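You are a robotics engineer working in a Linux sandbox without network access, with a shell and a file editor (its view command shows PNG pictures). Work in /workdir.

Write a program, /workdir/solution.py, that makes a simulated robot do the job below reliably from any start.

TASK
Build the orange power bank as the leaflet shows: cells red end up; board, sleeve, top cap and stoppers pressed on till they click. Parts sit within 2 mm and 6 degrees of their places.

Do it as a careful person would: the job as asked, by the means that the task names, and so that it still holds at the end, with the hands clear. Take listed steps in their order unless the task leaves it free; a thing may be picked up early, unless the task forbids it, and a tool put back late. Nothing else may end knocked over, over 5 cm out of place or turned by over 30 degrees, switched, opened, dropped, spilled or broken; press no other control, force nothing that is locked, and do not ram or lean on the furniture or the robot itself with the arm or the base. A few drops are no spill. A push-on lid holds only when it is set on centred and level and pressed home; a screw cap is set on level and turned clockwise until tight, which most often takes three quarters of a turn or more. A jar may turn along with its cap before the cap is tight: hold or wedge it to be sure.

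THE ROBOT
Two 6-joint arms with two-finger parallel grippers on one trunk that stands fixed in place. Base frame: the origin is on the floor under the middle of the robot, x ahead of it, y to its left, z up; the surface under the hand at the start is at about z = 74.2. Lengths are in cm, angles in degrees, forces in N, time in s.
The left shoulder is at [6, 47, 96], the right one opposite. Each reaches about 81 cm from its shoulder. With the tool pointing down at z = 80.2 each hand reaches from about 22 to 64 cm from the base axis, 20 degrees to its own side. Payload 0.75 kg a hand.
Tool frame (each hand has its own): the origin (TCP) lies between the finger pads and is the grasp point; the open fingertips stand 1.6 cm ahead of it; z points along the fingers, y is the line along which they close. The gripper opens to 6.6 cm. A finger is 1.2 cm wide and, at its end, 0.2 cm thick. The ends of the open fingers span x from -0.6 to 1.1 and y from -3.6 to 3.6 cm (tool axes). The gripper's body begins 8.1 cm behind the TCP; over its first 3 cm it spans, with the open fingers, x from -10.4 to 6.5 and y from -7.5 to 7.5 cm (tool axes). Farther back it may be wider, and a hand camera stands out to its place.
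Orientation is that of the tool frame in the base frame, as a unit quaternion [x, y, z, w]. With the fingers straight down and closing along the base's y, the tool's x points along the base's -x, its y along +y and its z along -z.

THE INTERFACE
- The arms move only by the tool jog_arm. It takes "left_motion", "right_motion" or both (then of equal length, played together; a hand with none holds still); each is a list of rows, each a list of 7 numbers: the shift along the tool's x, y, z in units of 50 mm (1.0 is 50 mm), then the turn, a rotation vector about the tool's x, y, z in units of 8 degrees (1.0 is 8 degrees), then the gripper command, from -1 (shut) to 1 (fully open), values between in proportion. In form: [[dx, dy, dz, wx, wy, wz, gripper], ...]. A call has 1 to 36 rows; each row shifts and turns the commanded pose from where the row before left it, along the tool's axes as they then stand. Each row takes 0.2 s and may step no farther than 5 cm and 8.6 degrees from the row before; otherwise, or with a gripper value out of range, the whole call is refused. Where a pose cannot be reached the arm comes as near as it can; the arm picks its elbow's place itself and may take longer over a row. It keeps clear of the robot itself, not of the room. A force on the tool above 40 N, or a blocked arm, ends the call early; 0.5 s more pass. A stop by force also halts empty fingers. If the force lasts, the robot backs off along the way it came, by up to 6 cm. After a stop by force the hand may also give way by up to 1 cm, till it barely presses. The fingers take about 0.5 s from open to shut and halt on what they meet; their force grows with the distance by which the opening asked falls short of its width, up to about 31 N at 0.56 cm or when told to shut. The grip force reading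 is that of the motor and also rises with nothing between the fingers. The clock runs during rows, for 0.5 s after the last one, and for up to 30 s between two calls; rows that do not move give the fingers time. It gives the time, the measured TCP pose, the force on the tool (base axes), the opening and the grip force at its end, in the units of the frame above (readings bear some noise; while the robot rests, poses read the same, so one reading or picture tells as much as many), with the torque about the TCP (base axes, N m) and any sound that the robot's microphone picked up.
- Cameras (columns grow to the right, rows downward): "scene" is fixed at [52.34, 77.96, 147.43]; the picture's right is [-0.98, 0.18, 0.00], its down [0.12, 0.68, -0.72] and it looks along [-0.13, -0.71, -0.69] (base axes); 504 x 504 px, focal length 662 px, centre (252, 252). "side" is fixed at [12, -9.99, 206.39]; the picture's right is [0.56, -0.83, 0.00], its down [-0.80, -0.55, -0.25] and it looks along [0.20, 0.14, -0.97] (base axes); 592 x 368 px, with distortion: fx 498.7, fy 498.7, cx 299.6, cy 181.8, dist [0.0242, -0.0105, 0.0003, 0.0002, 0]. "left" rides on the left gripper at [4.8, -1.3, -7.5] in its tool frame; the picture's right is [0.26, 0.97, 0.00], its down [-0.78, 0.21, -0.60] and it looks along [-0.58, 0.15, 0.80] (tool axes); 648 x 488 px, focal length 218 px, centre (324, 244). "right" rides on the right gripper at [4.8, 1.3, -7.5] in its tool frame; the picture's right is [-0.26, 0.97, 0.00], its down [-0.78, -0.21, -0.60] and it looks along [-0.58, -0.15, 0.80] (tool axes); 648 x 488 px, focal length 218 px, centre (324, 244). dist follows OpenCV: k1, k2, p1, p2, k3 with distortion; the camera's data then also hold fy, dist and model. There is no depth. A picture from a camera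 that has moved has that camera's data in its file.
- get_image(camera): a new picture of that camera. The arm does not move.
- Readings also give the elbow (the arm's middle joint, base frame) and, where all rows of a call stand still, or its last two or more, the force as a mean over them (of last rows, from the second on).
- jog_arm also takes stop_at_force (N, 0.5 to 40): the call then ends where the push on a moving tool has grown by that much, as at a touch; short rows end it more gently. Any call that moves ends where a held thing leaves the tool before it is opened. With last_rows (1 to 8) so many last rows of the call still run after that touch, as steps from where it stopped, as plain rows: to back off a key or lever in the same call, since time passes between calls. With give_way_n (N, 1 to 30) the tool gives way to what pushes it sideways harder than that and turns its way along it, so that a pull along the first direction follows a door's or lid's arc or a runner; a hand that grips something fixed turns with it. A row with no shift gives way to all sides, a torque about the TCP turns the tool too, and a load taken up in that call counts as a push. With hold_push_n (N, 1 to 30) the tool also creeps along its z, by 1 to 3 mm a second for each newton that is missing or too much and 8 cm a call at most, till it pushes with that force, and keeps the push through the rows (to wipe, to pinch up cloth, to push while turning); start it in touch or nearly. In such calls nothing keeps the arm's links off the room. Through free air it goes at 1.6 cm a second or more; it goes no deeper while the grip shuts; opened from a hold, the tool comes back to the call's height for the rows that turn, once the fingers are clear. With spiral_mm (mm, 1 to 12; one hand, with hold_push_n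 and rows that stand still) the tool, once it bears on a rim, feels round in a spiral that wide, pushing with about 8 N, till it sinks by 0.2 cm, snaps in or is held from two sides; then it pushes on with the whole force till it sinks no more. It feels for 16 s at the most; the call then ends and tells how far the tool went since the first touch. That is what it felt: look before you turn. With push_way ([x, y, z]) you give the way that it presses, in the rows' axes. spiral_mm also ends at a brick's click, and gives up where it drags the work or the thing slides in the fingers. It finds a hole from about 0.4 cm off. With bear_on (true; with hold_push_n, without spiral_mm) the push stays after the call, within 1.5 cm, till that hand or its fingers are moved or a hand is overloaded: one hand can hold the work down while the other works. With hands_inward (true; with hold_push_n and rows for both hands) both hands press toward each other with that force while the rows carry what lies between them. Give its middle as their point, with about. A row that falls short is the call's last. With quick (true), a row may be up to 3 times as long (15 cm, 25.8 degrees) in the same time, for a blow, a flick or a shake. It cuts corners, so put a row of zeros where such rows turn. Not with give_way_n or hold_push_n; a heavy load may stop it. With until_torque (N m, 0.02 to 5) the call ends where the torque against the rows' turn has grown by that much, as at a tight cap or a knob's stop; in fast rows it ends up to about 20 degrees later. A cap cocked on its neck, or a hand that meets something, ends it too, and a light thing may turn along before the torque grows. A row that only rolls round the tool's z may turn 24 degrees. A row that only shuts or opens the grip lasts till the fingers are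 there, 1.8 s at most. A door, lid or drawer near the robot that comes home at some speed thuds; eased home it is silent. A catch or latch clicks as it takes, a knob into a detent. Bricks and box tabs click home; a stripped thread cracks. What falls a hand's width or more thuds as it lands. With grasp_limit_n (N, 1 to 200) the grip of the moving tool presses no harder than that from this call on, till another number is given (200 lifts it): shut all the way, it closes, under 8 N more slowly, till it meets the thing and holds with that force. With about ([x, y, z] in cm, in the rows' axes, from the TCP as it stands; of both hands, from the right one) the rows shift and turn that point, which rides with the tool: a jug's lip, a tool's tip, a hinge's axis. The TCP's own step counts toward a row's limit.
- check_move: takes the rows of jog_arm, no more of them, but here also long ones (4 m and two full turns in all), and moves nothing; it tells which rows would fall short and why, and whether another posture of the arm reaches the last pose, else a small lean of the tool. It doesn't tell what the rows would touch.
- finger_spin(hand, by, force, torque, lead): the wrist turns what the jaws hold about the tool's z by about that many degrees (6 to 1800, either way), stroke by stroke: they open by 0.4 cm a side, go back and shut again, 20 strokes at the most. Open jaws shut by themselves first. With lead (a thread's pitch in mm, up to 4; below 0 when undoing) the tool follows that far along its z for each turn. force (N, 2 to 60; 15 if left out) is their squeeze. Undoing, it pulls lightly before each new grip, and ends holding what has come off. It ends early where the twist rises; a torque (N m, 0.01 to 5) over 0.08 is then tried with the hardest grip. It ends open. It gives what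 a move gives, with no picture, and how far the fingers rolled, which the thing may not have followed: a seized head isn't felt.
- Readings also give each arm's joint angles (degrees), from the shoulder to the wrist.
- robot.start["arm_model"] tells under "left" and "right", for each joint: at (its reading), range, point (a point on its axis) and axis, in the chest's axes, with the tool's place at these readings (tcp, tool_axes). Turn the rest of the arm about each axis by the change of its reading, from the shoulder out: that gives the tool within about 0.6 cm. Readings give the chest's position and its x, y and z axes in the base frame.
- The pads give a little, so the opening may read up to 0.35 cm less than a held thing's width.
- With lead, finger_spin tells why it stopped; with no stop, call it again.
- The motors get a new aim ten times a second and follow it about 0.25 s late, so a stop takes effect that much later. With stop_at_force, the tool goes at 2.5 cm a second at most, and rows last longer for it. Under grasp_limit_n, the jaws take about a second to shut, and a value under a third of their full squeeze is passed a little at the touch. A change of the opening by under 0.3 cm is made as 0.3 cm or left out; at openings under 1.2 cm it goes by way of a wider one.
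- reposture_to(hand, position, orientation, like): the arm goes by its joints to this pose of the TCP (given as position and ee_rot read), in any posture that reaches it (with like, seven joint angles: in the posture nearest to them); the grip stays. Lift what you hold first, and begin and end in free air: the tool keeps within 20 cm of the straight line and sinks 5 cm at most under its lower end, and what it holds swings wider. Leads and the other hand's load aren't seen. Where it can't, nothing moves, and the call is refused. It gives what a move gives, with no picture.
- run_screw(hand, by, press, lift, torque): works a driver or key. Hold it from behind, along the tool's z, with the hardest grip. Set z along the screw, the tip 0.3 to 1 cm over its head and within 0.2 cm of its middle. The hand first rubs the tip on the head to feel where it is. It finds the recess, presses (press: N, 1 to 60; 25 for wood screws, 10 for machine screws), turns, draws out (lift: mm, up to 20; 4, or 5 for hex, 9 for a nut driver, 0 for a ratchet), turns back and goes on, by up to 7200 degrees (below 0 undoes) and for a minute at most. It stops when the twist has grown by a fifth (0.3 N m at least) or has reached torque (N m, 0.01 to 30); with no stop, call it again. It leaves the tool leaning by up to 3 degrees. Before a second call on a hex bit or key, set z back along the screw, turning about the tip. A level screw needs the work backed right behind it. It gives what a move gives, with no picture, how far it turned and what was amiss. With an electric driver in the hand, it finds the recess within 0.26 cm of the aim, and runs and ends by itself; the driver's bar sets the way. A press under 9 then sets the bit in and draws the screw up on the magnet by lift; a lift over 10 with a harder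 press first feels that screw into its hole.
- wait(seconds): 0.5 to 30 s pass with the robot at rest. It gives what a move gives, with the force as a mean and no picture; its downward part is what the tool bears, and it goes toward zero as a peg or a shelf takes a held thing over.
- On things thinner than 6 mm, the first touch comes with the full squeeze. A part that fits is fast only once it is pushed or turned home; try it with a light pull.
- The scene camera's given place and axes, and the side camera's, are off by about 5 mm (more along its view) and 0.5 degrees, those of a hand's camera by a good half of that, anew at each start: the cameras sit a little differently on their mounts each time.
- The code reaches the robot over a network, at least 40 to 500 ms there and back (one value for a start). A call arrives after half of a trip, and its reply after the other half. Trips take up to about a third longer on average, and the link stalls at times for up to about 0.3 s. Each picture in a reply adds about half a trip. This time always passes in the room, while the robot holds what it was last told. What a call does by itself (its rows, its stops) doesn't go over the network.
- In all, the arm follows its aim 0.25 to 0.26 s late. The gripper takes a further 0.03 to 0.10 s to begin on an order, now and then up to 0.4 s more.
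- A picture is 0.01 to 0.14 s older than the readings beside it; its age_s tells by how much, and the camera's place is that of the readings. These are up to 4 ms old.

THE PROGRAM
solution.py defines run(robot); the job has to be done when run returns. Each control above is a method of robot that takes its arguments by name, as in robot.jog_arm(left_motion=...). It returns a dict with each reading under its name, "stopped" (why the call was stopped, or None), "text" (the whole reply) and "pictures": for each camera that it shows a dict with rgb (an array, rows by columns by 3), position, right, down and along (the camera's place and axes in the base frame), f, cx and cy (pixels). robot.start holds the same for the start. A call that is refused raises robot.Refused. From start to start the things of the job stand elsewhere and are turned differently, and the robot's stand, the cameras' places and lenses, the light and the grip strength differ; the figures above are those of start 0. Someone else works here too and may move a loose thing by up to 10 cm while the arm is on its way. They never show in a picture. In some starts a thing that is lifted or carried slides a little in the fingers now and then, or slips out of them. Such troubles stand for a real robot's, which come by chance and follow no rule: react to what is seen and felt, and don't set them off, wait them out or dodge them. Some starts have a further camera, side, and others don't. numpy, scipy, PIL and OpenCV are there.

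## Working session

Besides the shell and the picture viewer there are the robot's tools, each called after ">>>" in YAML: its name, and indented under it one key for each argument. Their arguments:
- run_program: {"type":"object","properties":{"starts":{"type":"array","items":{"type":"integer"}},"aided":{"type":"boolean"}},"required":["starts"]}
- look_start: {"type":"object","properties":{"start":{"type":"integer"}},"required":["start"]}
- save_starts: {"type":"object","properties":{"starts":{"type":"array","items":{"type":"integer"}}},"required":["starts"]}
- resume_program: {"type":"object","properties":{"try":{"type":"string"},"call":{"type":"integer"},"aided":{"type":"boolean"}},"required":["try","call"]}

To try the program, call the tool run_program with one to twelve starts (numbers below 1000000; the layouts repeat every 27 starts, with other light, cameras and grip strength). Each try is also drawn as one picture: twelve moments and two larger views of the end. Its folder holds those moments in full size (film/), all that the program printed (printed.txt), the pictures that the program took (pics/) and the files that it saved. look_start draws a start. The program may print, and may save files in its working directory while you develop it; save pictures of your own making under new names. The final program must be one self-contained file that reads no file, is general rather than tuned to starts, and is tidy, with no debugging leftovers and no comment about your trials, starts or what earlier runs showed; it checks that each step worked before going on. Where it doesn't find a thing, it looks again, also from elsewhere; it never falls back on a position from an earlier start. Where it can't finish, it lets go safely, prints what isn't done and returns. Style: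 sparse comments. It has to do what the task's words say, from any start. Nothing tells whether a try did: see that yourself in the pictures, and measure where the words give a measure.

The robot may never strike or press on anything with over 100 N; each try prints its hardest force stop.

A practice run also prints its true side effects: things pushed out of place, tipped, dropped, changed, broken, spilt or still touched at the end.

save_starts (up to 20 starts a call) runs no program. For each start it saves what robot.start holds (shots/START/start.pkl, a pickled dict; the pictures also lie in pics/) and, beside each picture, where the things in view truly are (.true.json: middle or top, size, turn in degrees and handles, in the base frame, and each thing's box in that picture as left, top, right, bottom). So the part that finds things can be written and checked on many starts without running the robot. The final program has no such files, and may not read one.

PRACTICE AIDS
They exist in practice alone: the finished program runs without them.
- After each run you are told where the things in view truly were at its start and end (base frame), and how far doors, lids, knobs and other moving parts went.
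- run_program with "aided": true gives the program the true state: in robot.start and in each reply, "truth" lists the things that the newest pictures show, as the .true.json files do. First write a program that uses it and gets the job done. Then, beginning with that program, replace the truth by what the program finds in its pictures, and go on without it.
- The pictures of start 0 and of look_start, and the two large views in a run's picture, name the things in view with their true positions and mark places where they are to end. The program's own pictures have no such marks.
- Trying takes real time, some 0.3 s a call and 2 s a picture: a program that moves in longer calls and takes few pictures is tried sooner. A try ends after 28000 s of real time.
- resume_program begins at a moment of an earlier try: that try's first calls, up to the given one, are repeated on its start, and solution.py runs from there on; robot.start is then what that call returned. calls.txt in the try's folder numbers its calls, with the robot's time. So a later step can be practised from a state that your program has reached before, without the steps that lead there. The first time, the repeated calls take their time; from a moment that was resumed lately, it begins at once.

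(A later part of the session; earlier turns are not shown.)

```bash
cd /workdir && cat src/g_plan.py src/h_hand.py
```

```text
from f_calib import *  #DEV


# ---------------------------------------------------------------- room for the hand

TIP = np.array([0.5, 0.0, 1.6])
BACK_OFF = 4.0


def finger_surface():
    z = np.array([1.6, 1.1, 0.5, -0.2, -1, -2, -3, -4, -5, -6, -7])
    low = np.interp(-z, [-1.6, -0.8, 1.9, 5.9], [-0.1, -0.6, -1.6, -3.2])
    high = np.interp(-z, [-1.6, 4.0, 4.6], [1.05, 2.15, 2.75])
    inner = np.interp(-z, [0.6, 5.9], [0, 0.5])
    outer = np.interp(-z, [-1.6, 4.4], [0.25, 2.35])
    return np.vstack([np.c_[low + (high - low) * t, y, z] for t in (0, 0.33, 0.67, 1) for y in (inner, outer)])


FINGER_SURFACE = finger_surface()
BODY_SURFACE = np.vstack([grid(np.linspace(-10.4, 6.5, 11), np.linspace(-7.5, 7.5, 9), [-8.1]),
                          prism(16.9, 15, -13, -10.5, at=(-1.95, 0)).surface(2.5),
                          prism(10, 10, -24, -16).surface(3.0), grid([4, 7.5], [-3, 0, 3], [-6.8])])


def hand_clouds(opening):
    """Points on the fingers and on the hand's body, each with the extra room that they need."""
    finger = FINGER_SURFACE + [0, opening / 2, 0]
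    return [(np.vstack([finger, finger * [1, -1, 1]]), 0.0), (BODY_SURFACE, 0.6)]


def clearance(poses, clouds, solids, floor=None, enough=2.0):
    """For each pose, the least distance of the clouds from the solids, counted up to what is enough."""
    room = np.full(len(poses), enough)
    for cloud, extra in clouds:
        points = apply(poses, cloud)
        middle = (cloud.min(0) + cloud.max(0)) / 2
        centres, radius = apply(poses, middle)[:, 0], norm(cloud - middle).max()
        lowest = points[..., 2].min(1)
        if floor is not None:
            room = np.minimum(room, lowest - floor - 1.3 * extra)
        for solid in solids:
            top = pos(solid.pose)[2] + np.abs(solid.pose[2, :3]) @ solid.half
            near = (np.maximum(solid.distance(centres) - radius, lowest - top) - extra < room) & (room > 0)
            if near.any():
                room[near] = np.minimum(room[near], solid.distance(points[near]).min(1) - extra)
    return room


def strain(arm, poses):
    """How awkward the poses are for the arm, or how like one that went wrong; infinite where it cannot take them."""
    q = np.nan_to_num(arm.readings_for(poses) / DEG, nan=999)
    inside = np.minimum(q - arm.limits[:, 0] / DEG, arm.limits[:, 1] / DEG - q).min(-1)
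    able = (inside > 5) & (q[..., 2] > 22) & (q[..., 2] < 160) & (q[..., 4] > 15) & (np.abs(q[..., 3]) < 100)
    lean = np.arccos(np.clip(-poses[..., 2, 2], -1, 1)) / DEG
    cost = ((lean / 25) ** 2 + np.maximum(42 - q[..., 2], 0) / 8 + np.maximum(40 - q[..., 4], 0) / 8
            + np.maximum(25 - inside, 0) / 15 + (q[..., 5] / 220) ** 2)
    for T in arm.mishaps:
        apart, across = norm(pos(poses @ shift(*TIP)) - apply(T, TIP)[0]), norm(np.cross(poses[..., :3, 1], T[:3, 1]))
        cost += 45 * np.exp(-apart ** 2 - (across / 0.35) ** 2)
    return np.where(able, cost, np.inf)


def viewpoints(arm, place, distance, count, clouds, solids):
    """Poses that look at a place from different sides, from about that distance."""
    yaw, roll, lean, far = grid(np.arange(0, 360, 30) * DEG, span(0.5, 0.25), span(0.5, 0.25), (0, 4, 9, 16)).T
    poses = placed(*place, yaw) @ turn(0, roll) @ turn(1, lean) @ DOWN @ shift(z=-distance - far)
    costs = strain(arm, poses) / 2 + far
    poses, costs = poses[np.isfinite(costs)], costs[np.isfinite(costs)]
    eyes = pos(poses @ arm.mount)
    costs[clearance(poses, clouds, solids, MAT_Z) < 1.5] = np.inf
    costs += [6 * hidden(place[None], eye, [solid for solid in solids if 0.5 < solid.distance(place) < 8])[0]
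              for eye in eyes]
    chosen = []
    while len(chosen) < count and np.isfinite(costs).any():
        chosen.append(costs.argmin())
        costs += 10 * np.exp(-(norm(unit(eyes - place) - unit(eyes[chosen[-1]] - place)) / 0.5) ** 2)
    return poses[sorted(chosen, key=lambda k: arm.readings_for(poses[k])[5])]


def lifts(arm, T, room, margin):
    """Poses straight above one, or nearer to the shoulder where the arm's reach asks for it, with a clear way."""
    inward = unit((arm.shoulder - pos(T)) * [1, 1, 0])
    found, needed = [(0, T)], min(room(T[None]), margin) - 0.2
    for height in (2, 4, 7, 10, 14, 19):
        options = shift(*(np.outer([0, 0.25, 0.5], inward) + UP).T * height) @ T
        found += [(height, option) for option in options[np.isfinite(strain(arm, options))]
                  if room(blend(T, option, np.arange(0.5, height) / height)) > needed][:1]
    return found


def route(arm, goal, clouds, solids, floor, step, margin):
    """The lowest clear way to a pose, if there is one: up, across and down."""
    ends = [lifts(arm, T, lambda poses: clearance(poses, clouds, solids).min(), 0.5) for T in (arm.pose, goal)]
    for (up, A), (down, B) in sorted(itertools.product(*ends), key=lambda p: p[0][0] + p[1][0]):
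        start, end = arm.readings_for(A), arm.readings_for(B)
        if not np.isfinite([start, end]).all():
            continue
        close = arm.true_pose(arm.sweep(start, end, 1.2))
        if clearance(close, clouds, solids, floor).min() < margin:
            continue
        path = [arm.straight(arm.pose, A, 2.0), [start]] * (up > 0) + [arm.sweep(start, end, step)]
        path += [[end], arm.straight(B, goal, 2.0)] * (down > 0)
        path = np.vstack(path)
        if np.isfinite(path).all():
            return path
    return None


# ---------------------------------------------------------------- ways to hold the parts

# A pose of the tool in the part's frame. Only with a firm grasp is a part built in.
GRASP = np.dtype([("pose", float, (4, 4)), ("square", float, (4, 4)), ("width", float), ("opening", float),
                  ("cost", float), ("firm", bool), ("skew", float)])
Plan = collections.namedtuple("Plan", "cost grasp goal")
LEANS, ALL_ROUND = np.arange(-54, 55, 6), np.arange(-174, 181, 6)


def pinches(frames, leans, width, depths, gape=1.6, cost=0.0, firm=True):
    """Grasps that close along the y of a frame, from either side, the fingertips that deep beyond its origin."""
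    frames = np.reshape(frames, (-1, 4, 4))
    index, flip, lean, depth = grid(range(len(frames)), (0, np.pi), np.array(leans) * DEG, depths).T
    grasps = np.zeros(len(index), GRASP).view(np.recarray)
    grasps.pose = frames[index.astype(int)] @ turn(1, lean) @ turn(2, flip) @ DOWN @ shift(-0.45, 0, depth - TIP[2])
    grasps.square, grasps.width, grasps.opening, grasps.firm = grasps.pose, width, min(width + gape, WIDE), firm
    grasps.cost = cost + 20 * (depths[0] - depth)
    return grasps


def cell_grasps():
    """At the top, the better the less the camera looks along the cell, and at the middle."""
    yaws = np.arange(0, 180, 15) * DEG
    top = pinches(placed(0, 0, 5.9, yaws), ALL_ROUND, 1.8, [0.5], 2.0)
    eyes = unit(apply(top.pose, [4.8, 0, -7.4])[:, 0] - 6.5 * UP)
    top.cost = np.maximum(26 - np.arccos(eyes[:, 2]) / DEG, 0) / 1.5
    top.firm = top.pose[:, 2, 2] < -0.75
    return [top, pinches(placed(0, 0, 3.25, yaws), ALL_ROUND, 1.8, [0.5], 2.0, 1.0, False)]


def sleeve_grasps():
    """Across it, and on a narrow wall with one finger reaching in at either end."""
    x, y = grid((-3.61, 3.61), (-1.6, -1.1, -0.4, 0.4, 1.1, 1.6)).T
    leans = np.array([-58, -52, -45, -38, 38, 45, 52, 58])
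    return [pinches(shift(z=7.7), span(24, 6), 5.2, [1.0]),
            pinches(shift([-2.7, 2.7], 0, 7.7), ALL_ROUND, 5.2, [1.0], cost=1.0, firm=False),
            pinches(placed(x, y, 7.9, np.pi / 2), leans, 0.18, [0.7], 2.2, 2.0, False),
            pinches(placed(x, y, 0.8, np.pi / 2), leans + 180, 0.18, [0.7], 2.2, 2.0, False)]


@functools.cache
def grasps_for(shape):
    across, flatwise = turn(2, np.pi / 2), turn(0, np.pi / 2)
    return np.concatenate({
        CARRIER: lambda: [pinches(shift([-1.5, 0, 1.5], 0, 1.5), LEANS, 4.7, [0.7], 2.0)],
        CELL: cell_grasps,
        FRAME: lambda: [pinches(shift(z=0.55), LEANS, 4.7, [0.3, 0.1], 2.0),
                        pinches(shift([-2.4, 2.4], 0, 0.45), ALL_ROUND, 4.7, [0.2, 0], 2.0, 1.0, False),
                        pinches(shift(0, [-1.6, 1.6], 0.4) @ flatwise, ALL_ROUND, 0.8, [0.5], 2.0, 2.0, False)],
        BOARD: lambda: [pinches(shift(z=1.1) @ across, LEANS, 4.7, [0.45]),
                        pinches(shift([-2, 2], 0, 1.1), ALL_ROUND, 1.45, [0.45], cost=1.0, firm=False),
                        pinches(shift([-2.2, 2.2], 0, 0.08), ALL_ROUND, 3.0, [0.4], cost=3.0, firm=False)],
        SLEEVE: sleeve_grasps,
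        CAP: lambda: [pinches(shift(z=0.8), LEANS, 5.2, [0.24, 0.1, -0.1]),
                      pinches(shift([-1.1, 1.1], 0, 0.8), LEANS, 5.2, [0.24, 0.1], cost=2.0),
                      pinches(shift([-2.6, 0, 2.6], 0, 0.7), ALL_ROUND, 5.2, [0.3, 0.15], cost=0.5, firm=False),
                      pinches(shift(0, [-1.9, 1.9], 0.5) @ flatwise, ALL_ROUND, 1.0, [0.5], 2.0, 2.0, False)],
        STOPPER: lambda: [pinches(shift(z=0.9), ALL_ROUND, 1.8, [0.2, 0.1, 0, -0.12]),
                          pinches(shift(z=0.9) @ across, ALL_ROUND, 1.0, [0.2, 0.1, 0]),
                          pinches(shift(z=0.6) @ flatwise, ALL_ROUND, 1.2, [0.3, 0.15], cost=1.0, firm=False)],
    }[shape]()).view(np.recarray)


def grasps_from_above(part, firm):
    """The grasps that suit the way the part lies. If they need not be firm, also some turned a little askew."""
    grasps = grasps_for(part.shape)
    up = part.pose[2, :3]
    axes = up @ grasps.pose[:, :3, :3]
    grasps = grasps[(axes[:, 2] < -0.45) & (np.abs(axes[:, 1]) < 0.55) & (grasps.firm >= firm)]
    if firm or part.shape is CELL and up[2] > 0.7:
        return grasps
    skews = np.array([0, -10, 10, -20, 20, -30, 30])
    skews, grasps = np.tile(skews, len(grasps)), np.repeat(grasps, len(skews))
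    tips = shift(*apply(grasps.pose, TIP)[:, 0].T)
    grasps.pose = tips @ twist(np.outer(skews * DEG, np.r_[0, 0, 0, up])) @ inv(tips) @ grasps.pose
    grasps.opening = np.minimum(grasps.opening + np.abs(skews) / 25, WIDE)
    grasps.cost += np.abs(skews) / 4 + 3 * (skews != 0)
    grasps.skew = skews * DEG
    return grasps


def crowding(room):
    return np.where(room > 0.04, 0.8 / (np.abs(room) + 0.1), np.inf)


def foot(part):
    return min(solid.corners[:, 2].min() for solid in part.solids)


def best_goal(arm, places, width, costs, solids, release=(0.0,), bound=np.inf):
    """The best of the poses in which the hand may let a part go, at these heights above them: cost and index."""
    costs = costs + (strain(arm, places) + strain(arm, raised(places, 3))) / 2
    clouds, best = hand_clouds(width + 0.6) + hand_clouds(max(width - 0.2, 0))[:1], None
    for k in np.argsort(costs)[:24]:
        if costs[k] + 0.3 >= bound:
            break
        poses = shift(z=release) @ places[k]
        if clearance(poses[:1], clouds, [], MAT_Z - 0.25)[0] > 0.2:
            total = costs[k] + np.min(crowding(clearance(poses, clouds, solids)) + np.array(release))
            if total < bound:
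                bound, best = total, k
    return bound, best


def plan_move(arm, part, goals, solids, firm, release=(0.0,), goal_costs=0.0):
    """The best grasp for taking the part to one of the goals."""
    grasps = grasps_from_above(part, firm)
    picks = part.pose @ grasps.pose
    costs = (strain(arm, picks) + strain(arm, picks @ shift(z=-BACK_OFF)) + strain(arm, raised(picks, 2.5))) / 3
    costs += grasps.cost
    tipped = np.where(norm(goals[:, 2, :3] - part.pose[2, :3]) > 0.5, np.inf, 0)
    best = Plan(np.inf, None, None)
    for i in np.argsort(costs):
        grasp, cost = grasps[i], costs[i]
        if cost + np.min(goal_costs) + 1 >= best.cost:
            break
        way, clouds = picks[i] @ shift(z=[0, -1, -2.5, -BACK_OFF]), hand_clouds(grasp.opening)
        if clearance(way, clouds, part.solids, foot(part) - 0.25).min() < 0.2:
            continue
        cost += crowding(clearance(way, clouds, solids).min())
        if cost < best.cost:
            total, k = best_goal(arm, goals @ grasp.pose, grasp.width, cost + goal_costs + (tipped if grasp.skew else 0),
                                 solids, release, best.cost)
            if k is not None:
                best = Plan(total, grasp, k)
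    return best


def prospects(arm, shape, poses, solids):
    """How hard it will be for the arm to take a part on from each of these poses, which all lie alike."""
    grasps = grasps_for(shape)
    picks = poses[0] @ grasps.pose
    steep = np.minimum(-grasps.pose[:, 2, 2], -picks[:, 2, 2]) - 3 * np.abs(picks[:, 2, 1])
    near = steep > steep.max() - 0.12
    for hands in (picks[near], raised(grasps.pose[near], MAT_Z)):
        steep[near] -= 0.2 * (clearance(hands, hand_clouds(grasps.opening[near].max()), [], MAT_Z - 0.25) < 0.2)
    grasps = grasps[steep > steep.max() - 0.004]
    costs = strain(arm, poses[:, None] @ grasps.pose) + grasps.cost / 20
    picks = poses @ grasps.pose[costs.argmin(1)]
    room = np.minimum(*(clearance(picks @ shift(z=-back), hand_clouds(WIDE), solids) for back in (0, BACK_OFF)))
    return np.minimum(costs.min(1) + crowding(room - 0.5), 25) + 70 * (1 - steep.max())
from g_plan import *  #DEV


# ---------------------------------------------------------------- handling

# Postures that show the whole mat, and that bend every joint enough to calibrate the arm.
SURVEY = np.array([
    [25, 14, 107, 18, 73, 4], [26, -2, 135, 32, 57, -7], [-4, -1, 133, 24, 48, -42], [37, 33, 78, -21, 84, -62],
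    [34, 22, 100, -28, 77, -86], [27, 21, 102, -33, 47, -143], [53, 38, 68, -25, 64, -99], [49, 55, 40, -32, 85, -53],
    [56, 48, 53, 19, 89, 16], [45, 52, 46, 25, 76, 91], [43, 38, 69, -1, 41, 133], [47, 31, 82, 19, 45, 118],
    [27, 14, 112, 29, 41, 75], [3, 2, 119, 9, 38, 134]]) * DEG


class Hand(Arm):
    """An arm that looks, and that keeps itself and what it holds clear of the things on the table."""

    def __init__(self, robot, side, table):
        super().__init__(robot, side)
        self.table = table
        self.target = self.held = self.hold = self.grasp = self.view = None

    def look(self):
        reply = self.robot.get_image(camera=self.side)
        self.listen(reply)
        self.view = View(self, reply["pictures"][self.side])
        if self.held:
            self.held.pose = self.pose @ self.hold
        log_view(self, self.view)  #DBG
        return self.view

    def clouds(self):
        clouds = hand_clouds(max(self.grip, self.opening))
        if self.held:
            clouds.append((apply(self.hold, self.held.shape.surface), 0.0))
        return clouds

    def travel(self, goal, margin=1.2):
        """Goes to a pose; on long ways with more room, and with an empty hand above the cells' height."""
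        ways = [(MAT_Z, margin)]
        if norm(gap(self.pose, goal)[:2]) > 7:
            ways.insert(0, (MAT_Z, 1.9) if self.held else (MAT_Z + 6.5, 1.2))
        for floor, room in ways:
            path = route(self, goal, self.clouds(), self.table.solids(self.held), floor, 2.2 if self.held else 4, room)
            if path is not None:
                if fumble(self, path): raise Failed("fumbled")  #DBG
                if self.follow(path, rest=1):
                    return
                break
        if not self.held or self.pinching():
            self.mishaps.append(goal)
        raise NoWay("there is no clear way") if path is None else Failed("the arm was stopped on its way")

    def park(self):
        self.travel(shift(22, 35 * np.sign(self.shoulder[1]), 110) @ DOWN)

    def survey(self, lift):
        """Pictures of the whole table, with the shoulder lifted by that angle."""
        postures = SURVEY - lift * np.eye(6)[1]
        self.grip = WIDE
        self.travel(self.true_pose(postures[0]))
        views = [self.look()]
        for q in postures[1:]:
            if not self.follow(self.sweep(self.q, q, 4), rest=1):
                raise Failed("the arm was stopped on its way")
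            views.append(self.look())
        return views

    def look_round(self, place, distance, count):
        views = []
        for pose in viewpoints(self, place, distance, count, self.clouds(), self.table.solids(self.held)):
            with contextlib.suppress(NoWay):
                self.travel(pose)
            views.append(self.look())
            if self.held:
                self.view.free = self.view.without(self.held.solids)
        return views

    def close_in(self, goal, point, way, tolerance=0.1):
        """Covers the last centimetre to a pose along a way, correcting as it goes."""
        place, bias = apply(goal, point)[0], self.bias
        if not self.line(self.poised(goal, point, -way)):
            raise Failed("the hand met something")
        self.nudge(point, place - 0.5 * way)
        for _ in range(3):
            miss = self.nudge(point, place)
            if norm(miss) < tolerance:
                break
        if miss @ way < -0.3:
            self.bias = bias
        return miss

    def sink(self, depth):
        """Goes straight down, that far or till it is held up."""
        goal = raised(self.pose, -depth)
        for _ in range(3):
            before = pos(self.pose)[2]
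            if self.line(goal, 0.45, learn=0, stop_at_force=14) or before - pos(self.pose)[2] < 0.3:
                break
            if pos(self.pose)[2] < pos(goal)[2] + 0.3 or self.held and not self.pinching():
                break

    def see(self, part):
        """Corrects a loose part's pose by a close picture."""
        view, others = self.look(), self.table.solids(part)
        upright_cell = part.shape is CELL and part.pose[2, 2] > 0.7
        spread = [0.6, 0.6, 0.04, 0.01, 0.01, 0.01 if upright_cell else 0.2]
        result = fit(part.shape, part.pose, [view], spread, others, 0.5)
        if result.support < 0.62:
            guesses = variants(part.shape, part.pose, [0] if upright_cell else span(20, 5))
            shifts = grid(span(1.4, 0.1), span(1.4, 0.1), [0])
            result = max(result, locate(part.shape, guesses, shifts, 0.1, [view], spread, others), key=merit)
        show(view, part.shape, result, others, "see", part.pose)  #DBG
        if result.support < 0.45 or result.count < 20:
            raise Failed(f"the {part.shape.name} is not where it was")
        part.pose = result.pose

    def pinching(self):
        """Whether the fingers stand as far apart as the grasp is wide."""
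        return self.opening > 0.05 and -0.45 < self.opening - self.grasp.width < 0.25 + 4 * abs(self.grasp.skew)

    def see_held(self):
        """Finds how the part sits in the fingers. Tells whether it was seen there."""
        view, part = self.look(), self.held
        if not self.pinching():
            return False
        # It can slide up or down between the pads, and swing about the line on which they close.
        others, across = self.table.solids(part), view.tool[:3, 1]
        ahead = unit(np.cross(across, UP))
        pivot = make_pose(apply(view.tool, TIP - 0.5 * UP)[0], np.c_[ahead, across, np.cross(ahead, across)])
        spread = [0.07, 0.05, 0.15, 0.02, 0.1, 0.02]
        result = fit(part.shape, part.pose, [view], spread, others, 0.15, pivot)
        if result.support < 0.68:
            swung = pivot @ turn(1, span(36, 4) * DEG) @ inv(pivot) @ part.pose
            searches = (([part.pose], span(1.2, 0.1), span(1.2, 0.1)), (swung, span(0.4, 0.1), span(0.8, 0.1) - 0.4))
            slipped = [locate(part.shape, guesses, grid(along, span(0.1, 0.1), up) @ pivot[:3, :3].T, 0.1, [view],
                              spread, others, pivot) for guesses, along, up in searches]

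            def credit(found):
                slide = untwist(inv(pivot) @ found.pose @ inv(part.pose) @ pivot)
                return (found.support - 0.5) * min(found.count, 40) - 2.5 * norm(slide[:3]) - 8 * norm(slide[3:])

            result = max([result] + [found for found in slipped if found.support > 0.55], key=credit)
        show(view, part.shape, result, others, "held", part.pose)  #DBG
        if result.support < 0.45:
            return False
        part.pose, self.hold = result.pose, inv(view.tool) @ result.pose
        return True

    def pick(self, part, grasp):
        self.target, self.grip, self.snapped = part, grasp.opening, False
        for _ in range(2):
            before = part.pose
            self.travel(part.pose @ grasp.pose @ shift(z=-BACK_OFF))
            self.see(part)
            if norm(gap(before @ grasp.pose, part.pose @ grasp.pose)[:3]) < 0.5:
                break
        goal = part.pose @ grasp.pose
        miss = self.close_in(goal, TIP, goal[:3, 2])
        seen, self.grasp = untwist(inv(self.pose) @ goal), grasp
        if norm(miss) < 0.45:
            self.set_grip(0)
        note("  grip", miss, seen[3:] / DEG, self.opening, self.grip_force, "bias", self.bias / DEG)  #DBG
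        if not self.pinching():
            self.mishaps.append(goal)
            self.set_grip(grasp.opening)
            self.line(self.pose @ shift(z=-BACK_OFF))
            raise Failed(f"the fingers missed the {part.shape.name}")
        # The fingers centre the part and, unless it sticks askew, turn it square.
        if self.opening < grasp.width + 0.02:
            grasp.pose, grasp.skew = grasp.square, 0
        self.held, self.hold = part, twist(seen * [1, 0, 1, 0, 1, 0]) @ inv(grasp.pose)
        if not self.line(raised(self.pose, 2.5)) or not (self.pinching() if grasp.skew else self.see_held()):
            raise Failed(f"the {part.shape.name} did not come up with the hand")

    def release(self, gape):
        """Opens the fingers a little and backs away."""
        part, self.held = self.held, None
        part.pose = self.pose @ self.hold
        self.set_grip(max(self.opening, self.grasp.width) + gape)
        self.line(self.pose @ shift(z=-2.0))
        self.grip = WIDE if self.grasp.width > 0.5 else self.grip
        self.line(self.pose @ shift(z=1.5 - BACK_OFF))

    def put_down(self, goal):
        """Sets the held part down, unless it has slid in the fingers on the way. Tells whether it did."""
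        part, hold = self.held, self.hold
        self.travel(raised(goal, 2.0) @ inv(hold))
        if not self.grasp.skew:
            self.see_held()
        if norm(untwist(self.hold @ inv(hold))[3:]) > 8 * DEG:
            return False
        point = pos(self.hold @ shift(*part.shape.middle))
        self.close_in(raised(goal, 0.25) @ inv(self.hold), point, -UP, 0.25)
        self.nudge(point, self.place_of(point) - (pos(self.pose @ self.hold)[2] - pos(goal)[2] + 0.1) * UP, learn=0)
        self.release(1.8)
        part.pose, part.moves = resting(part.shape, part.pose), part.moves + 1
        self.see(part)
        return True
def fumble(hand, path): return False  #DBG
```

```bash
cd /workdir && cat src/e_vision.py src/c_arm.py
```

```text
from d_shapes import *  #DEV


# ---------------------------------------------------------------- pictures

# Convex pieces of one finger; y counts outward from its pad.
FINGER = [np.array(piece) for piece in (
    [[x, y, 1.6] for x in (0, 1.0) for y in (0, 0.25)] + [[x, y, -5.9] for x in (-2.0, 1.5) for y in (0.55, 2.4)]
    + [[2.15, 0.4, -4.0], [2.0, 2.3, -4.4]],
    [[x, y, z] for x, z in ((2.2, -4.0), (2.75, -4.6), (2.75, -5.5), (2.1, -7.0), (-1.5, -7.0), (-2.0, -5.9))
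     for y in (0.55, 2.4)])]


class View:
    """A picture from a hand camera, with what is needed to place it."""

    def __init__(self, arm, picture):
        self.arm, self.q, self.rgb = arm, arm.q, picture["rgb"]
        self.matrix = np.array([[picture["f"], 0, picture["cx"] - 0.5], [0, picture["f"], picture["cy"] - 0.5],
                                [0, 0, 1]])
        self.free = free_pixels(self.matrix, arm.mount, arm.opening, self.rgb.shape[:2])
        self.place()

    def place(self):
        self.tool = self.arm.true_pose(self.q)
        self.pose = self.tool @ self.arm.mount

    def moved_to(self, tool):
        view = copy.copy(self)
        view.tool, view.pose = tool, tool @ self.arm.mount
        return view

    def project(self, points):
        return project(self.matrix, self.pose, points)

    def shows(self, pixels):
        return lookup(self.free, pixels) > 0

    @functools.lru_cache(10)
    def slope(self, blur):
        """How the colours change across two pixels, along the columns and along the rows."""
        image = cv2.GaussianBlur(self.rgb.astype(np.float32) / 255, (0, 0), blur)
        level = 2 * np.sqrt(cv2.GaussianBlur(image.mean(2), (0, 0), 4) + 0.01)[..., None] / max(blur, 1)
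        return [cv2.Sobel(image, -1, k, 1 - k, ksize=1) / level for k in (1, 0)]

    def without(self, solids):
        """Which pixels show neither the fingers nor any of the solids."""
        free = np.ones_like(self.free)
        for solid in solids:
            points = solid.corners
            points = points[(points - pos(self.pose)) @ self.pose[:3, 2] > 2]
            if len(points):
                cv2.fillConvexPoly(free, cv2.convexHull(self.project(points).round().astype(np.int32)), 0)
        return self.free & cv2.erode(free, np.ones((3, 3)))

    def laid_on(self, plane, scale, size, image, free=None):
        """The image on the xy plane of a pose, where it is seen, and the map back to its pixels."""
        H = (self.matrix @ (inv(self.pose) @ plane)[:3])[:, [0, 1, 3]] * [scale, scale, 1]
        flat, seen = (cv2.warpPerspective(layer, H, size, flags=cv2.INTER_LINEAR | cv2.WARP_INVERSE_MAP)
                      for layer in (image, self.free if free is None else free))
        depth = H[2, 0] * np.arange(size[0]) + H[2, 1] * np.arange(size[1])[:, None] + H[2, 2]
        return flat, (seen > 0) & (depth > 1), H


def project(matrix, camera, points):
    p = (points - pos(camera)) @ camera[:3, :3] @ matrix.T
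    return p[..., :2] / np.maximum(p[..., 2:], 1e-3)


def lookup(image, pixels):
    """The image's values at the pixels; zero outside it."""
    flat = np.clip(np.nan_to_num(pixels), -9, 9999).reshape(-1, 2).astype(np.float32)
    padded = np.resize(flat, (len(flat) // 512 + 1, 512, 2))
    values = cv2.remap(image, padded, None, cv2.INTER_LINEAR).reshape(-1, *image.shape[2:])
    return values[:len(flat)].reshape(pixels.shape[:-1] + image.shape[2:])


def free_pixels(matrix, mount, opening, size):
    free = np.ones(size, np.uint8)
    for piece, side in itertools.product(FINGER, (1, -1)):
        corners = project(matrix, mount, (piece + [0, opening / 2, 0]) * [1, side, 1])
        cv2.fillConvexPoly(free, cv2.convexHull(np.clip(corners, -9999, 9999).astype(np.int32)), 0)
    return cv2.erode(free, np.ones((7, 7)), borderValue=0)


def hidden(points, eye, solids):
    """Which of the points lie behind one of the solids."""
    result = np.zeros(len(points), bool)
    for solid in solids:
        outside = points @ solid.planes[:, :3].T + solid.planes[:, 3] + 0.06
        rate = (eye - points) @ solid.planes[:, :3].T
        t = -outside / np.where(np.abs(rate) < 1e-9, 1e-9, rate)
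        result |= np.where(rate < 0, t, 0).max(1) < np.where(rate >= 0, t, 1).min(1)
    return result


def facing(shape, eye):
    """The cue of each edge sample as seen from a point of the part's frame, and which side is inside."""
    towards = eye[..., None, :] - shape.samples[:, 0]
    grazing = 0.03 * norm(towards) * (np.abs(shape.samples[:, 1, 2]) < 0.05)
    left, right = (np.sum(towards * shape.samples[:, k], -1) > grazing for k in (2, 3))
    return shape.cues[np.arange(len(shape.cues)), left.astype(int) + right], np.where(left, 1.0, -1.0)


def edges_in_sight(shape, pose, view, others=()):
    eye = pos(inv(pose) @ view.pose)
    cue, inside = facing(shape, eye)
    points = shape.samples[:, 0]
    index = np.flatnonzero((cue != NONE) & view.shows(view.project(apply(pose, points))))
    index = index[~hidden(points[index], eye, shape.solids)]
    sight = np.linspace(pos(view.pose), apply(pose, shape.middle)[0], 16)
    near = [solid for solid in others
            if norm(sight - pos(solid.pose)).min() < norm(solid.half) + norm(shape.size) / 2 + 1]
    index = index[~hidden(apply(pose, points[index]), pos(view.pose), near)]
    return points[index], shape.samples[index, 1] * inside[index, None], cue[index], index


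def response(change, cue):
    green = 0.7 * (change[..., 1] - np.minimum(change[..., 0], change[..., 2]))
    return np.select([cue == ANY, cue == GREEN], [norm(change), green], np.einsum("...k,...k->...", change, CUES[cue]))


def measure_edges(view, points, along, cue, reach):
    """Looks across each edge for where it truly lies: its inward normal, its offset and how plain it is."""
    pixels = view.project(points)
    tangent = unit(view.project(points + 0.1 * along) - pixels)
    normal = np.stack([tangent[:, 1], -tangent[:, 0]], -1)
    step = 0.5 if reach < 4 else 1.0
    offsets = span(reach + 1 + step, step)
    line = pixels[:, None] + offsets[:, None] * normal[:, None]
    profile = lookup(view.rgb, line + np.arange(-1.5, 2)[:, None, None, None] * tangent[:, None]).mean(0) / 255
    profile = gaussian_filter1d(profile, 0.6 / step, axis=1)
    k = int(round(1 / step))
    level = 2 * np.sqrt(gaussian_filter1d(profile.mean(2), 4 / step, axis=1) + 0.01)[:, k:-k]
    r = response(profile[:, 2 * k:] - profile[:, :-2 * k], cue[:, None]) / level * view.shows(line[:, k:-k])
    offsets = offsets[k + 1:-k - 1]
    before, here, after = r[:, :-2], r[:, 1:-1], r[:, 2:]
    merit = np.where((here >= before) & (here > after) & (here > 0.025),
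                     np.sqrt(np.abs(here)) * np.exp(-0.7 * (offsets / reach) ** 2), 0)
    best = np.arange(len(r)), merit.argmax(1)
    bend = np.minimum(before[best] - 2 * here[best] + after[best], -1e-6)
    offset = offsets[best[1]] + step * np.clip((before[best] - after[best]) / (2 * bend), -0.5, 0.5)
    return normal, offset, np.where(merit[best] > 0, np.minimum(here[best] / 0.09, 1), 0)


def edge_terms(view, pose, sight, centre, slack):
    """Normal equations for a small move of a part about a centre, and how many edge samples agree."""
    points, along, cue, _ = sight
    if len(points) < 6:
        return np.zeros((6, 6)), np.zeros(6), 0, 0
    points = apply(pose, points)
    local = (points - pos(view.pose)) @ view.pose[:3, :3]
    zoom = view.matrix[0, 0] / np.maximum(local[:, 2], 1)
    reach = np.clip(slack * np.median(zoom), 2, 24)
    along = along @ pose[:3, :3].T
    normal, offset, plain = measure_edges(view, points, along, cue, reach)
    share = np.minimum(norm(view.project(points + along) - view.project(points)) / 2.5, 1)
    slope = np.c_[normal, -np.sum(normal * local[:, :2], 1) / local[:, 2]] * zoom[:, None] @ view.pose[:3, :3].T
    J = np.c_[slope, np.cross(points - centre, slope)]
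    scale = 0.6 * reach if slack else 0.7
    weight = share * plain / (1 + (offset / scale) ** 2) ** 2 / scale ** 2
    agree = np.sum(share * np.minimum(2 * plain, 1) * np.exp(-0.5 * (offset / 0.9) ** 2))
    return J.T @ (weight[:, None] * J), J.T @ (weight * offset), agree, share.sum()


Fit = collections.namedtuple("Fit", "pose support count spread")


def merit(result):
    return (result.support - 0.3) * result.count


def fit(shape, guess, views, spread, others=(), slack=0.4, pivot=None):
    """Fits a part's edges to pictures.

    Spread is how far it may be from the guess: along and about the axes of the pivot, if there is
    one, and otherwise the base axes through its middle.
    """
    pivot = shift(*apply(guess, shape.middle)[0]) if pivot is None else pivot
    pose, middle, axes = guess, inv(guess) @ pivot, np.kron(np.eye(2), pivot[:3, :3])
    prior = axes @ np.diag(1 / np.asarray(spread, float) ** 2) @ axes.T
    for k, share in enumerate([1, 1, 0.7, 0.5, 0.3, 0.2, 0, 0, 0]):
        if k % 3 == 0:
            sights = [edges_in_sight(shape, pose, view, others) for view in views]
        centre = pos(pose @ middle)
        terms = [edge_terms(view, pose, sight, centre, share * slack) for view, sight in zip(views, sights)]
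        H, g, agree, count = (sum(term[i] for term in terms) for i in range(4))
        pose = nudged(pose, centre, np.linalg.solve(H + prior, g + prior @ gap(pose @ middle, guess @ middle)))
    return Fit(pose, agree / max(count, 1), count, np.sqrt(np.diag(np.linalg.inv(H + prior))))


def likeness(view, pose, sight, shifts, step):
    """How well the edges in sight match the picture, for each shift of the part."""
    points, along, cue, _ = sight
    if len(points) < 6:
        return np.zeros(len(shifts))
    points = apply(pose, points)
    run = view.project(points + along @ pose[:3, :3].T) - view.project(points)
    zoom = view.matrix[0, 0] / max((points.mean(0) - pos(view.pose)) @ view.pose[:3, 2], 1)
    pixels = view.project(points + shifts[:, None])
    across, down = (lookup(slope, pixels) for slope in view.slope(min(max(round(0.4 * step * zoom), 0.7), 4)))
    x, y = unit(run).T[..., None].astype(np.float32)
    r = np.maximum(response(across * y - down * x, cue) - 0.5 * norm(across * x + down * y), 0)
    return (r / (r + 0.05) * view.shows(pixels) - 0.3) @ np.minimum(norm(run) / 2.5, 1)


def scored(shape, pose, shifts, step, views, others=()):
    return sum(likeness(view, pose, edges_in_sight(shape, pose, view, others), shifts, step) for view in views)


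def locate(shape, guesses, shifts, step, views, spread, others=(), pivot=None, tries=3):
    """Tries every guess at every shift, a step apart, and fits the likeliest ones closely."""
    scores = np.array([scored(shape, guess, shifts, step, views, others) for guess in guesses])
    starts = [shift(*shifts[scores[k].argmax()]) @ guesses[k] for k in np.argsort(-scores.max(1))[:tries]]
    return max((fit(shape, start, views, spread, others, 1.2 * step, pivot) for start in starts), key=merit)
COUNT = [0]  #DBG
def log_view(hand, view):  #DBG
    import pickle; COUNT[0] += 1  #DBG
    pickle.dump(dict(q=view.q, png=cv2.imencode(".png", view.rgb)[1], opening=hand.opening, f=view.matrix[0, 0], errors=hand.errors, side=hand.side, held=hand.held and hand.table.parts.index(hand.held), parts=[(p.shape.name, p.pose) for p in hand.table.parts]), open("view%03d.pkl" % COUNT[0], "wb"))  #DBG
def show(view, shape, result, others, tag, before):  #DBG
    import vis; d = gap(before @ shift(*shape.middle), result.pose @ shift(*shape.middle))  #DBG
    note("  %s %s #%d" % (tag, shape.name, COUNT[0]), d[:3], np.round(d[3:] / DEG, 1), "%.2f" % result.support, int(result.count))  #DBG
    cv2.imwrite("dbg_%03d_%s.jpg" % (COUNT[0], tag), vis.draw(view, [(shape, result.pose)], others, 500))  #DBG
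from b_kin import *  #DEV


# ---------------------------------------------------------------- one arm and its gripper

ROW_UNITS = np.array([5, 5, 5, 8 * DEG, 8 * DEG, 8 * DEG])
WIDE = 6.6
FRICTION_BAND = np.array([0.14, 0.20, 0.42, 0.12, 0.20, 0.12]) * DEG
STIFFNESS = np.array([280, 280, 230, 110, 110, 60])  # N m per radian


class Arm(Kinematics):
    """Moves one hand to true poses, making up for the friction in its joints."""

    def __init__(self, robot, side):
        super().__init__(robot.start, side)
        self.robot, self.side = robot, side
        self.grip = WIDE
        self.snapped, self.mishaps = False, []
        self.note(robot.start)
        self.way, self.bias = np.eye(6)[1], np.zeros((2, 6))
        self.aim = self.fk(self.q + self.lag(self.q, self.way))

    def note(self, reply):
        side = self.side
        q = np.array(reply[side + "_joint angles"])[JOINTS] * DEG
        read = make_pose(reply[side + "_position"], Rotation.from_quat(reply[side + "_ee_rot"]).as_matrix())
        trust = 1 / np.array([0.02] * 3 + [0.05 * DEG] * 3 + [0.035 * DEG] * 6)
        A = np.vstack([self.jacobian(q), np.eye(6)]) * trust[:, None]
        self.q = q + np.linalg.lstsq(A, np.r_[gap(self.fk(q), read), np.zeros(6)] * trust, rcond=None)[0]
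        self.opening = reply[side + "_opening"]
        self.force = np.array(reply[side + "_force"])
        self.listen(reply)
        trace(self, reply)  #DBG

    def listen(self, reply):
        """Notes a part's clicking home, and its coming off again."""
        for line in reply["text"].splitlines():
            for sound in re.findall(r"\b(snap|click|pop)", line) if line.startswith("heard") else []:
                self.snapped = sound != "pop"

    @property
    def pose(self):
        return self.true_pose(self.q)

    def lag(self, q, way):
        """How far the order has to lead each joint when it moves that way."""
        lag = FRICTION_BAND * way + self.bias[1] * (1 + way) / 2 + self.bias[0] * (1 - way) / 2
        lag[1] += ((way[1] - 1) * abs(self.gravity(q)[1]) * 0.09 - 0.5) * DEG
        return lag

    def send(self, orders, rest=0, **options):
        """Plays joint orders as rows. Tells whether all of them ran."""
        if not np.isfinite(orders).all():
            raise Failed("the way is out of reach")
        rows = []
        for goal in self.fk(orders):
            size = np.abs(gap(self.aim, goal))
            count = int(max(norm(size[:3]) / 4.8, norm(size[3:]) / (8.4 * DEG))) + 1
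            for T in blend(self.aim, goal, np.arange(1, count + 1) / count):
                rows.append(np.round(untwist(inv(self.aim) @ T) / ROW_UNITS, 3))
                self.aim = self.aim @ twist(rows[-1] * ROW_UNITS)
        rows = [[*map(float, row), 2 * self.grip / WIDE - 1] for row in rows + [np.zeros(6)] * rest]
        for first in range(0, len(rows), 36):
            reply = self.robot.jog_arm(**{self.side + "_motion": rows[first:first + 36]}, **options)
            self.note(reply)
            if reply["stopped"]:
                self.aim, self.way = self.fk(self.q), np.zeros(6)
                return False
            if "out of reach" in reply["text"]:
                self.aim = self.fk(self.q + self.lag(self.q, self.way))
                return False
        return True

    def follow(self, path, learn=0.3, **options):
        """Leads the joints along a path of readings; those that are to stay keep their orders."""
        if not np.isfinite(path).all():
            raise Failed("the way is out of reach")
        moving = np.abs(np.array(path) - self.q).max(0) > 0.02 * DEG
        orders, kept, last = [], self.ik(self.aim), self.q
        for q in path:
            self.way = np.clip(self.way + moving * (q - last) / (0.03 * DEG), -1, 1)
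            orders.append(np.where(moving, q + self.lag(q, self.way), kept))
            last = q
        if not self.send(np.array(orders), **options):
            return False
        miss = learn * moving * np.clip(last - self.q, -0.4 * DEG, 0.4 * DEG) * [1, 1, 1, 0.5, 0.5, 0.5]
        self.bias = np.clip(self.bias + miss * np.where([self.way < 0, self.way > 0], 1, 0.3), -0.8 * DEG, 0.8 * DEG)
        return True

    def straight(self, A, B, step):
        """Readings along the straight way from one pose to another, with a gentle start."""
        d = gap(A, B)
        count = int(max(norm(d[:3]) / step, norm(d[3:]) / (step * 3 * DEG))) + 1
        t = np.arange(1, count + 1) / count
        return self.readings_for(blend(A, B, np.r_[min(0.2 / count, 0.05), t] if count > 1 else t))

    def sweep(self, start, end, step):
        """Readings from one posture to another, with a gentle start and end."""
        poses = self.fk(np.linspace(start, end, 9))
        d = gap(poses[:-1], poses[1:])
        count = int(max(norm(d[:, :3]).sum() / step, norm(d[:, 3:]).sum() / (7 * DEG))) + 1
        t = np.cumsum(np.r_[0.4, np.ones(count), 0.4])
        return start + np.outer(t / t[-1], end - start)

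    def line(self, goal, step=1.0, **options):
        return self.follow(self.straight(self.pose, goal, step), rest=1, **options)

    def place_of(self, point):
        return apply(self.pose, point)[0]

    def levered(self, q, point, place):
        """Readings that bring a point of the tool to a place with the wrist left as it is."""
        q = q.copy()
        for _ in range(2):
            T, J = self.true_pose(q), self.jacobian(q)
            here = apply(T, point)[0]
            q[:3] += np.linalg.solve(J[:3, :3] + np.cross(J[3:, :3].T, here - pos(T)).T, place - here)
        return q

    def nudge(self, point, place, learn=0.5):
        """A small step by the big joints alone, as the wrist's joints stick and jump."""
        q = self.levered(self.q, point, place)
        if abs(q[0] - self.q[0]) < 0.06 * DEG:
            q[0] = self.q[0]
        if not self.follow([q], learn, rest=1):
            raise Failed("the hand met something")
        return self.place_of(point) - place

    def poised(self, goal, point, offset):
        """The pose from which a nudge, against the offset, leads to the goal."""
        return self.true_pose(self.levered(self.readings_for(goal), point, apply(goal, point)[0] + offset))

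    def press(self, point, floor, most):
        """Pushes straight down at a point of the tool, harder step by step, till it clicks or is at the floor."""
        order, idle = self.ik(self.aim), self.force[2]
        J, start, push = self.jacobian(self.q), self.place_of(point), 0.0
        lever = J[2] + np.cross(J[3:].T, start - pos(self.pose))[:, 2]
        while not self.snapped and self.force[2] - min(idle, 0) < most - 1.5 and push < 2 * most:
            moved = self.place_of(point) - start
            if norm(moved[:2]) > 0.5 or start[2] + moved[2] < floor:
                break
            push += np.clip(most - self.force[2], 2, 6)
            if not self.send(np.array([order - push * lever / 100 / STIFFNESS]), rest=1):
                return
            note("   push %.0f" % push, self.force, self.place_of(point) - start, "%.2f" % (self.place_of(point)[2] - floor), self.snapped)  #DBG
        self.way *= 0
        self.send(np.array([self.q + self.lag(self.q, self.way)]))

        self.grip = float(np.clip(opening, 0, WIDE))
        self.send(np.zeros((0, 6)), rest=2)
```

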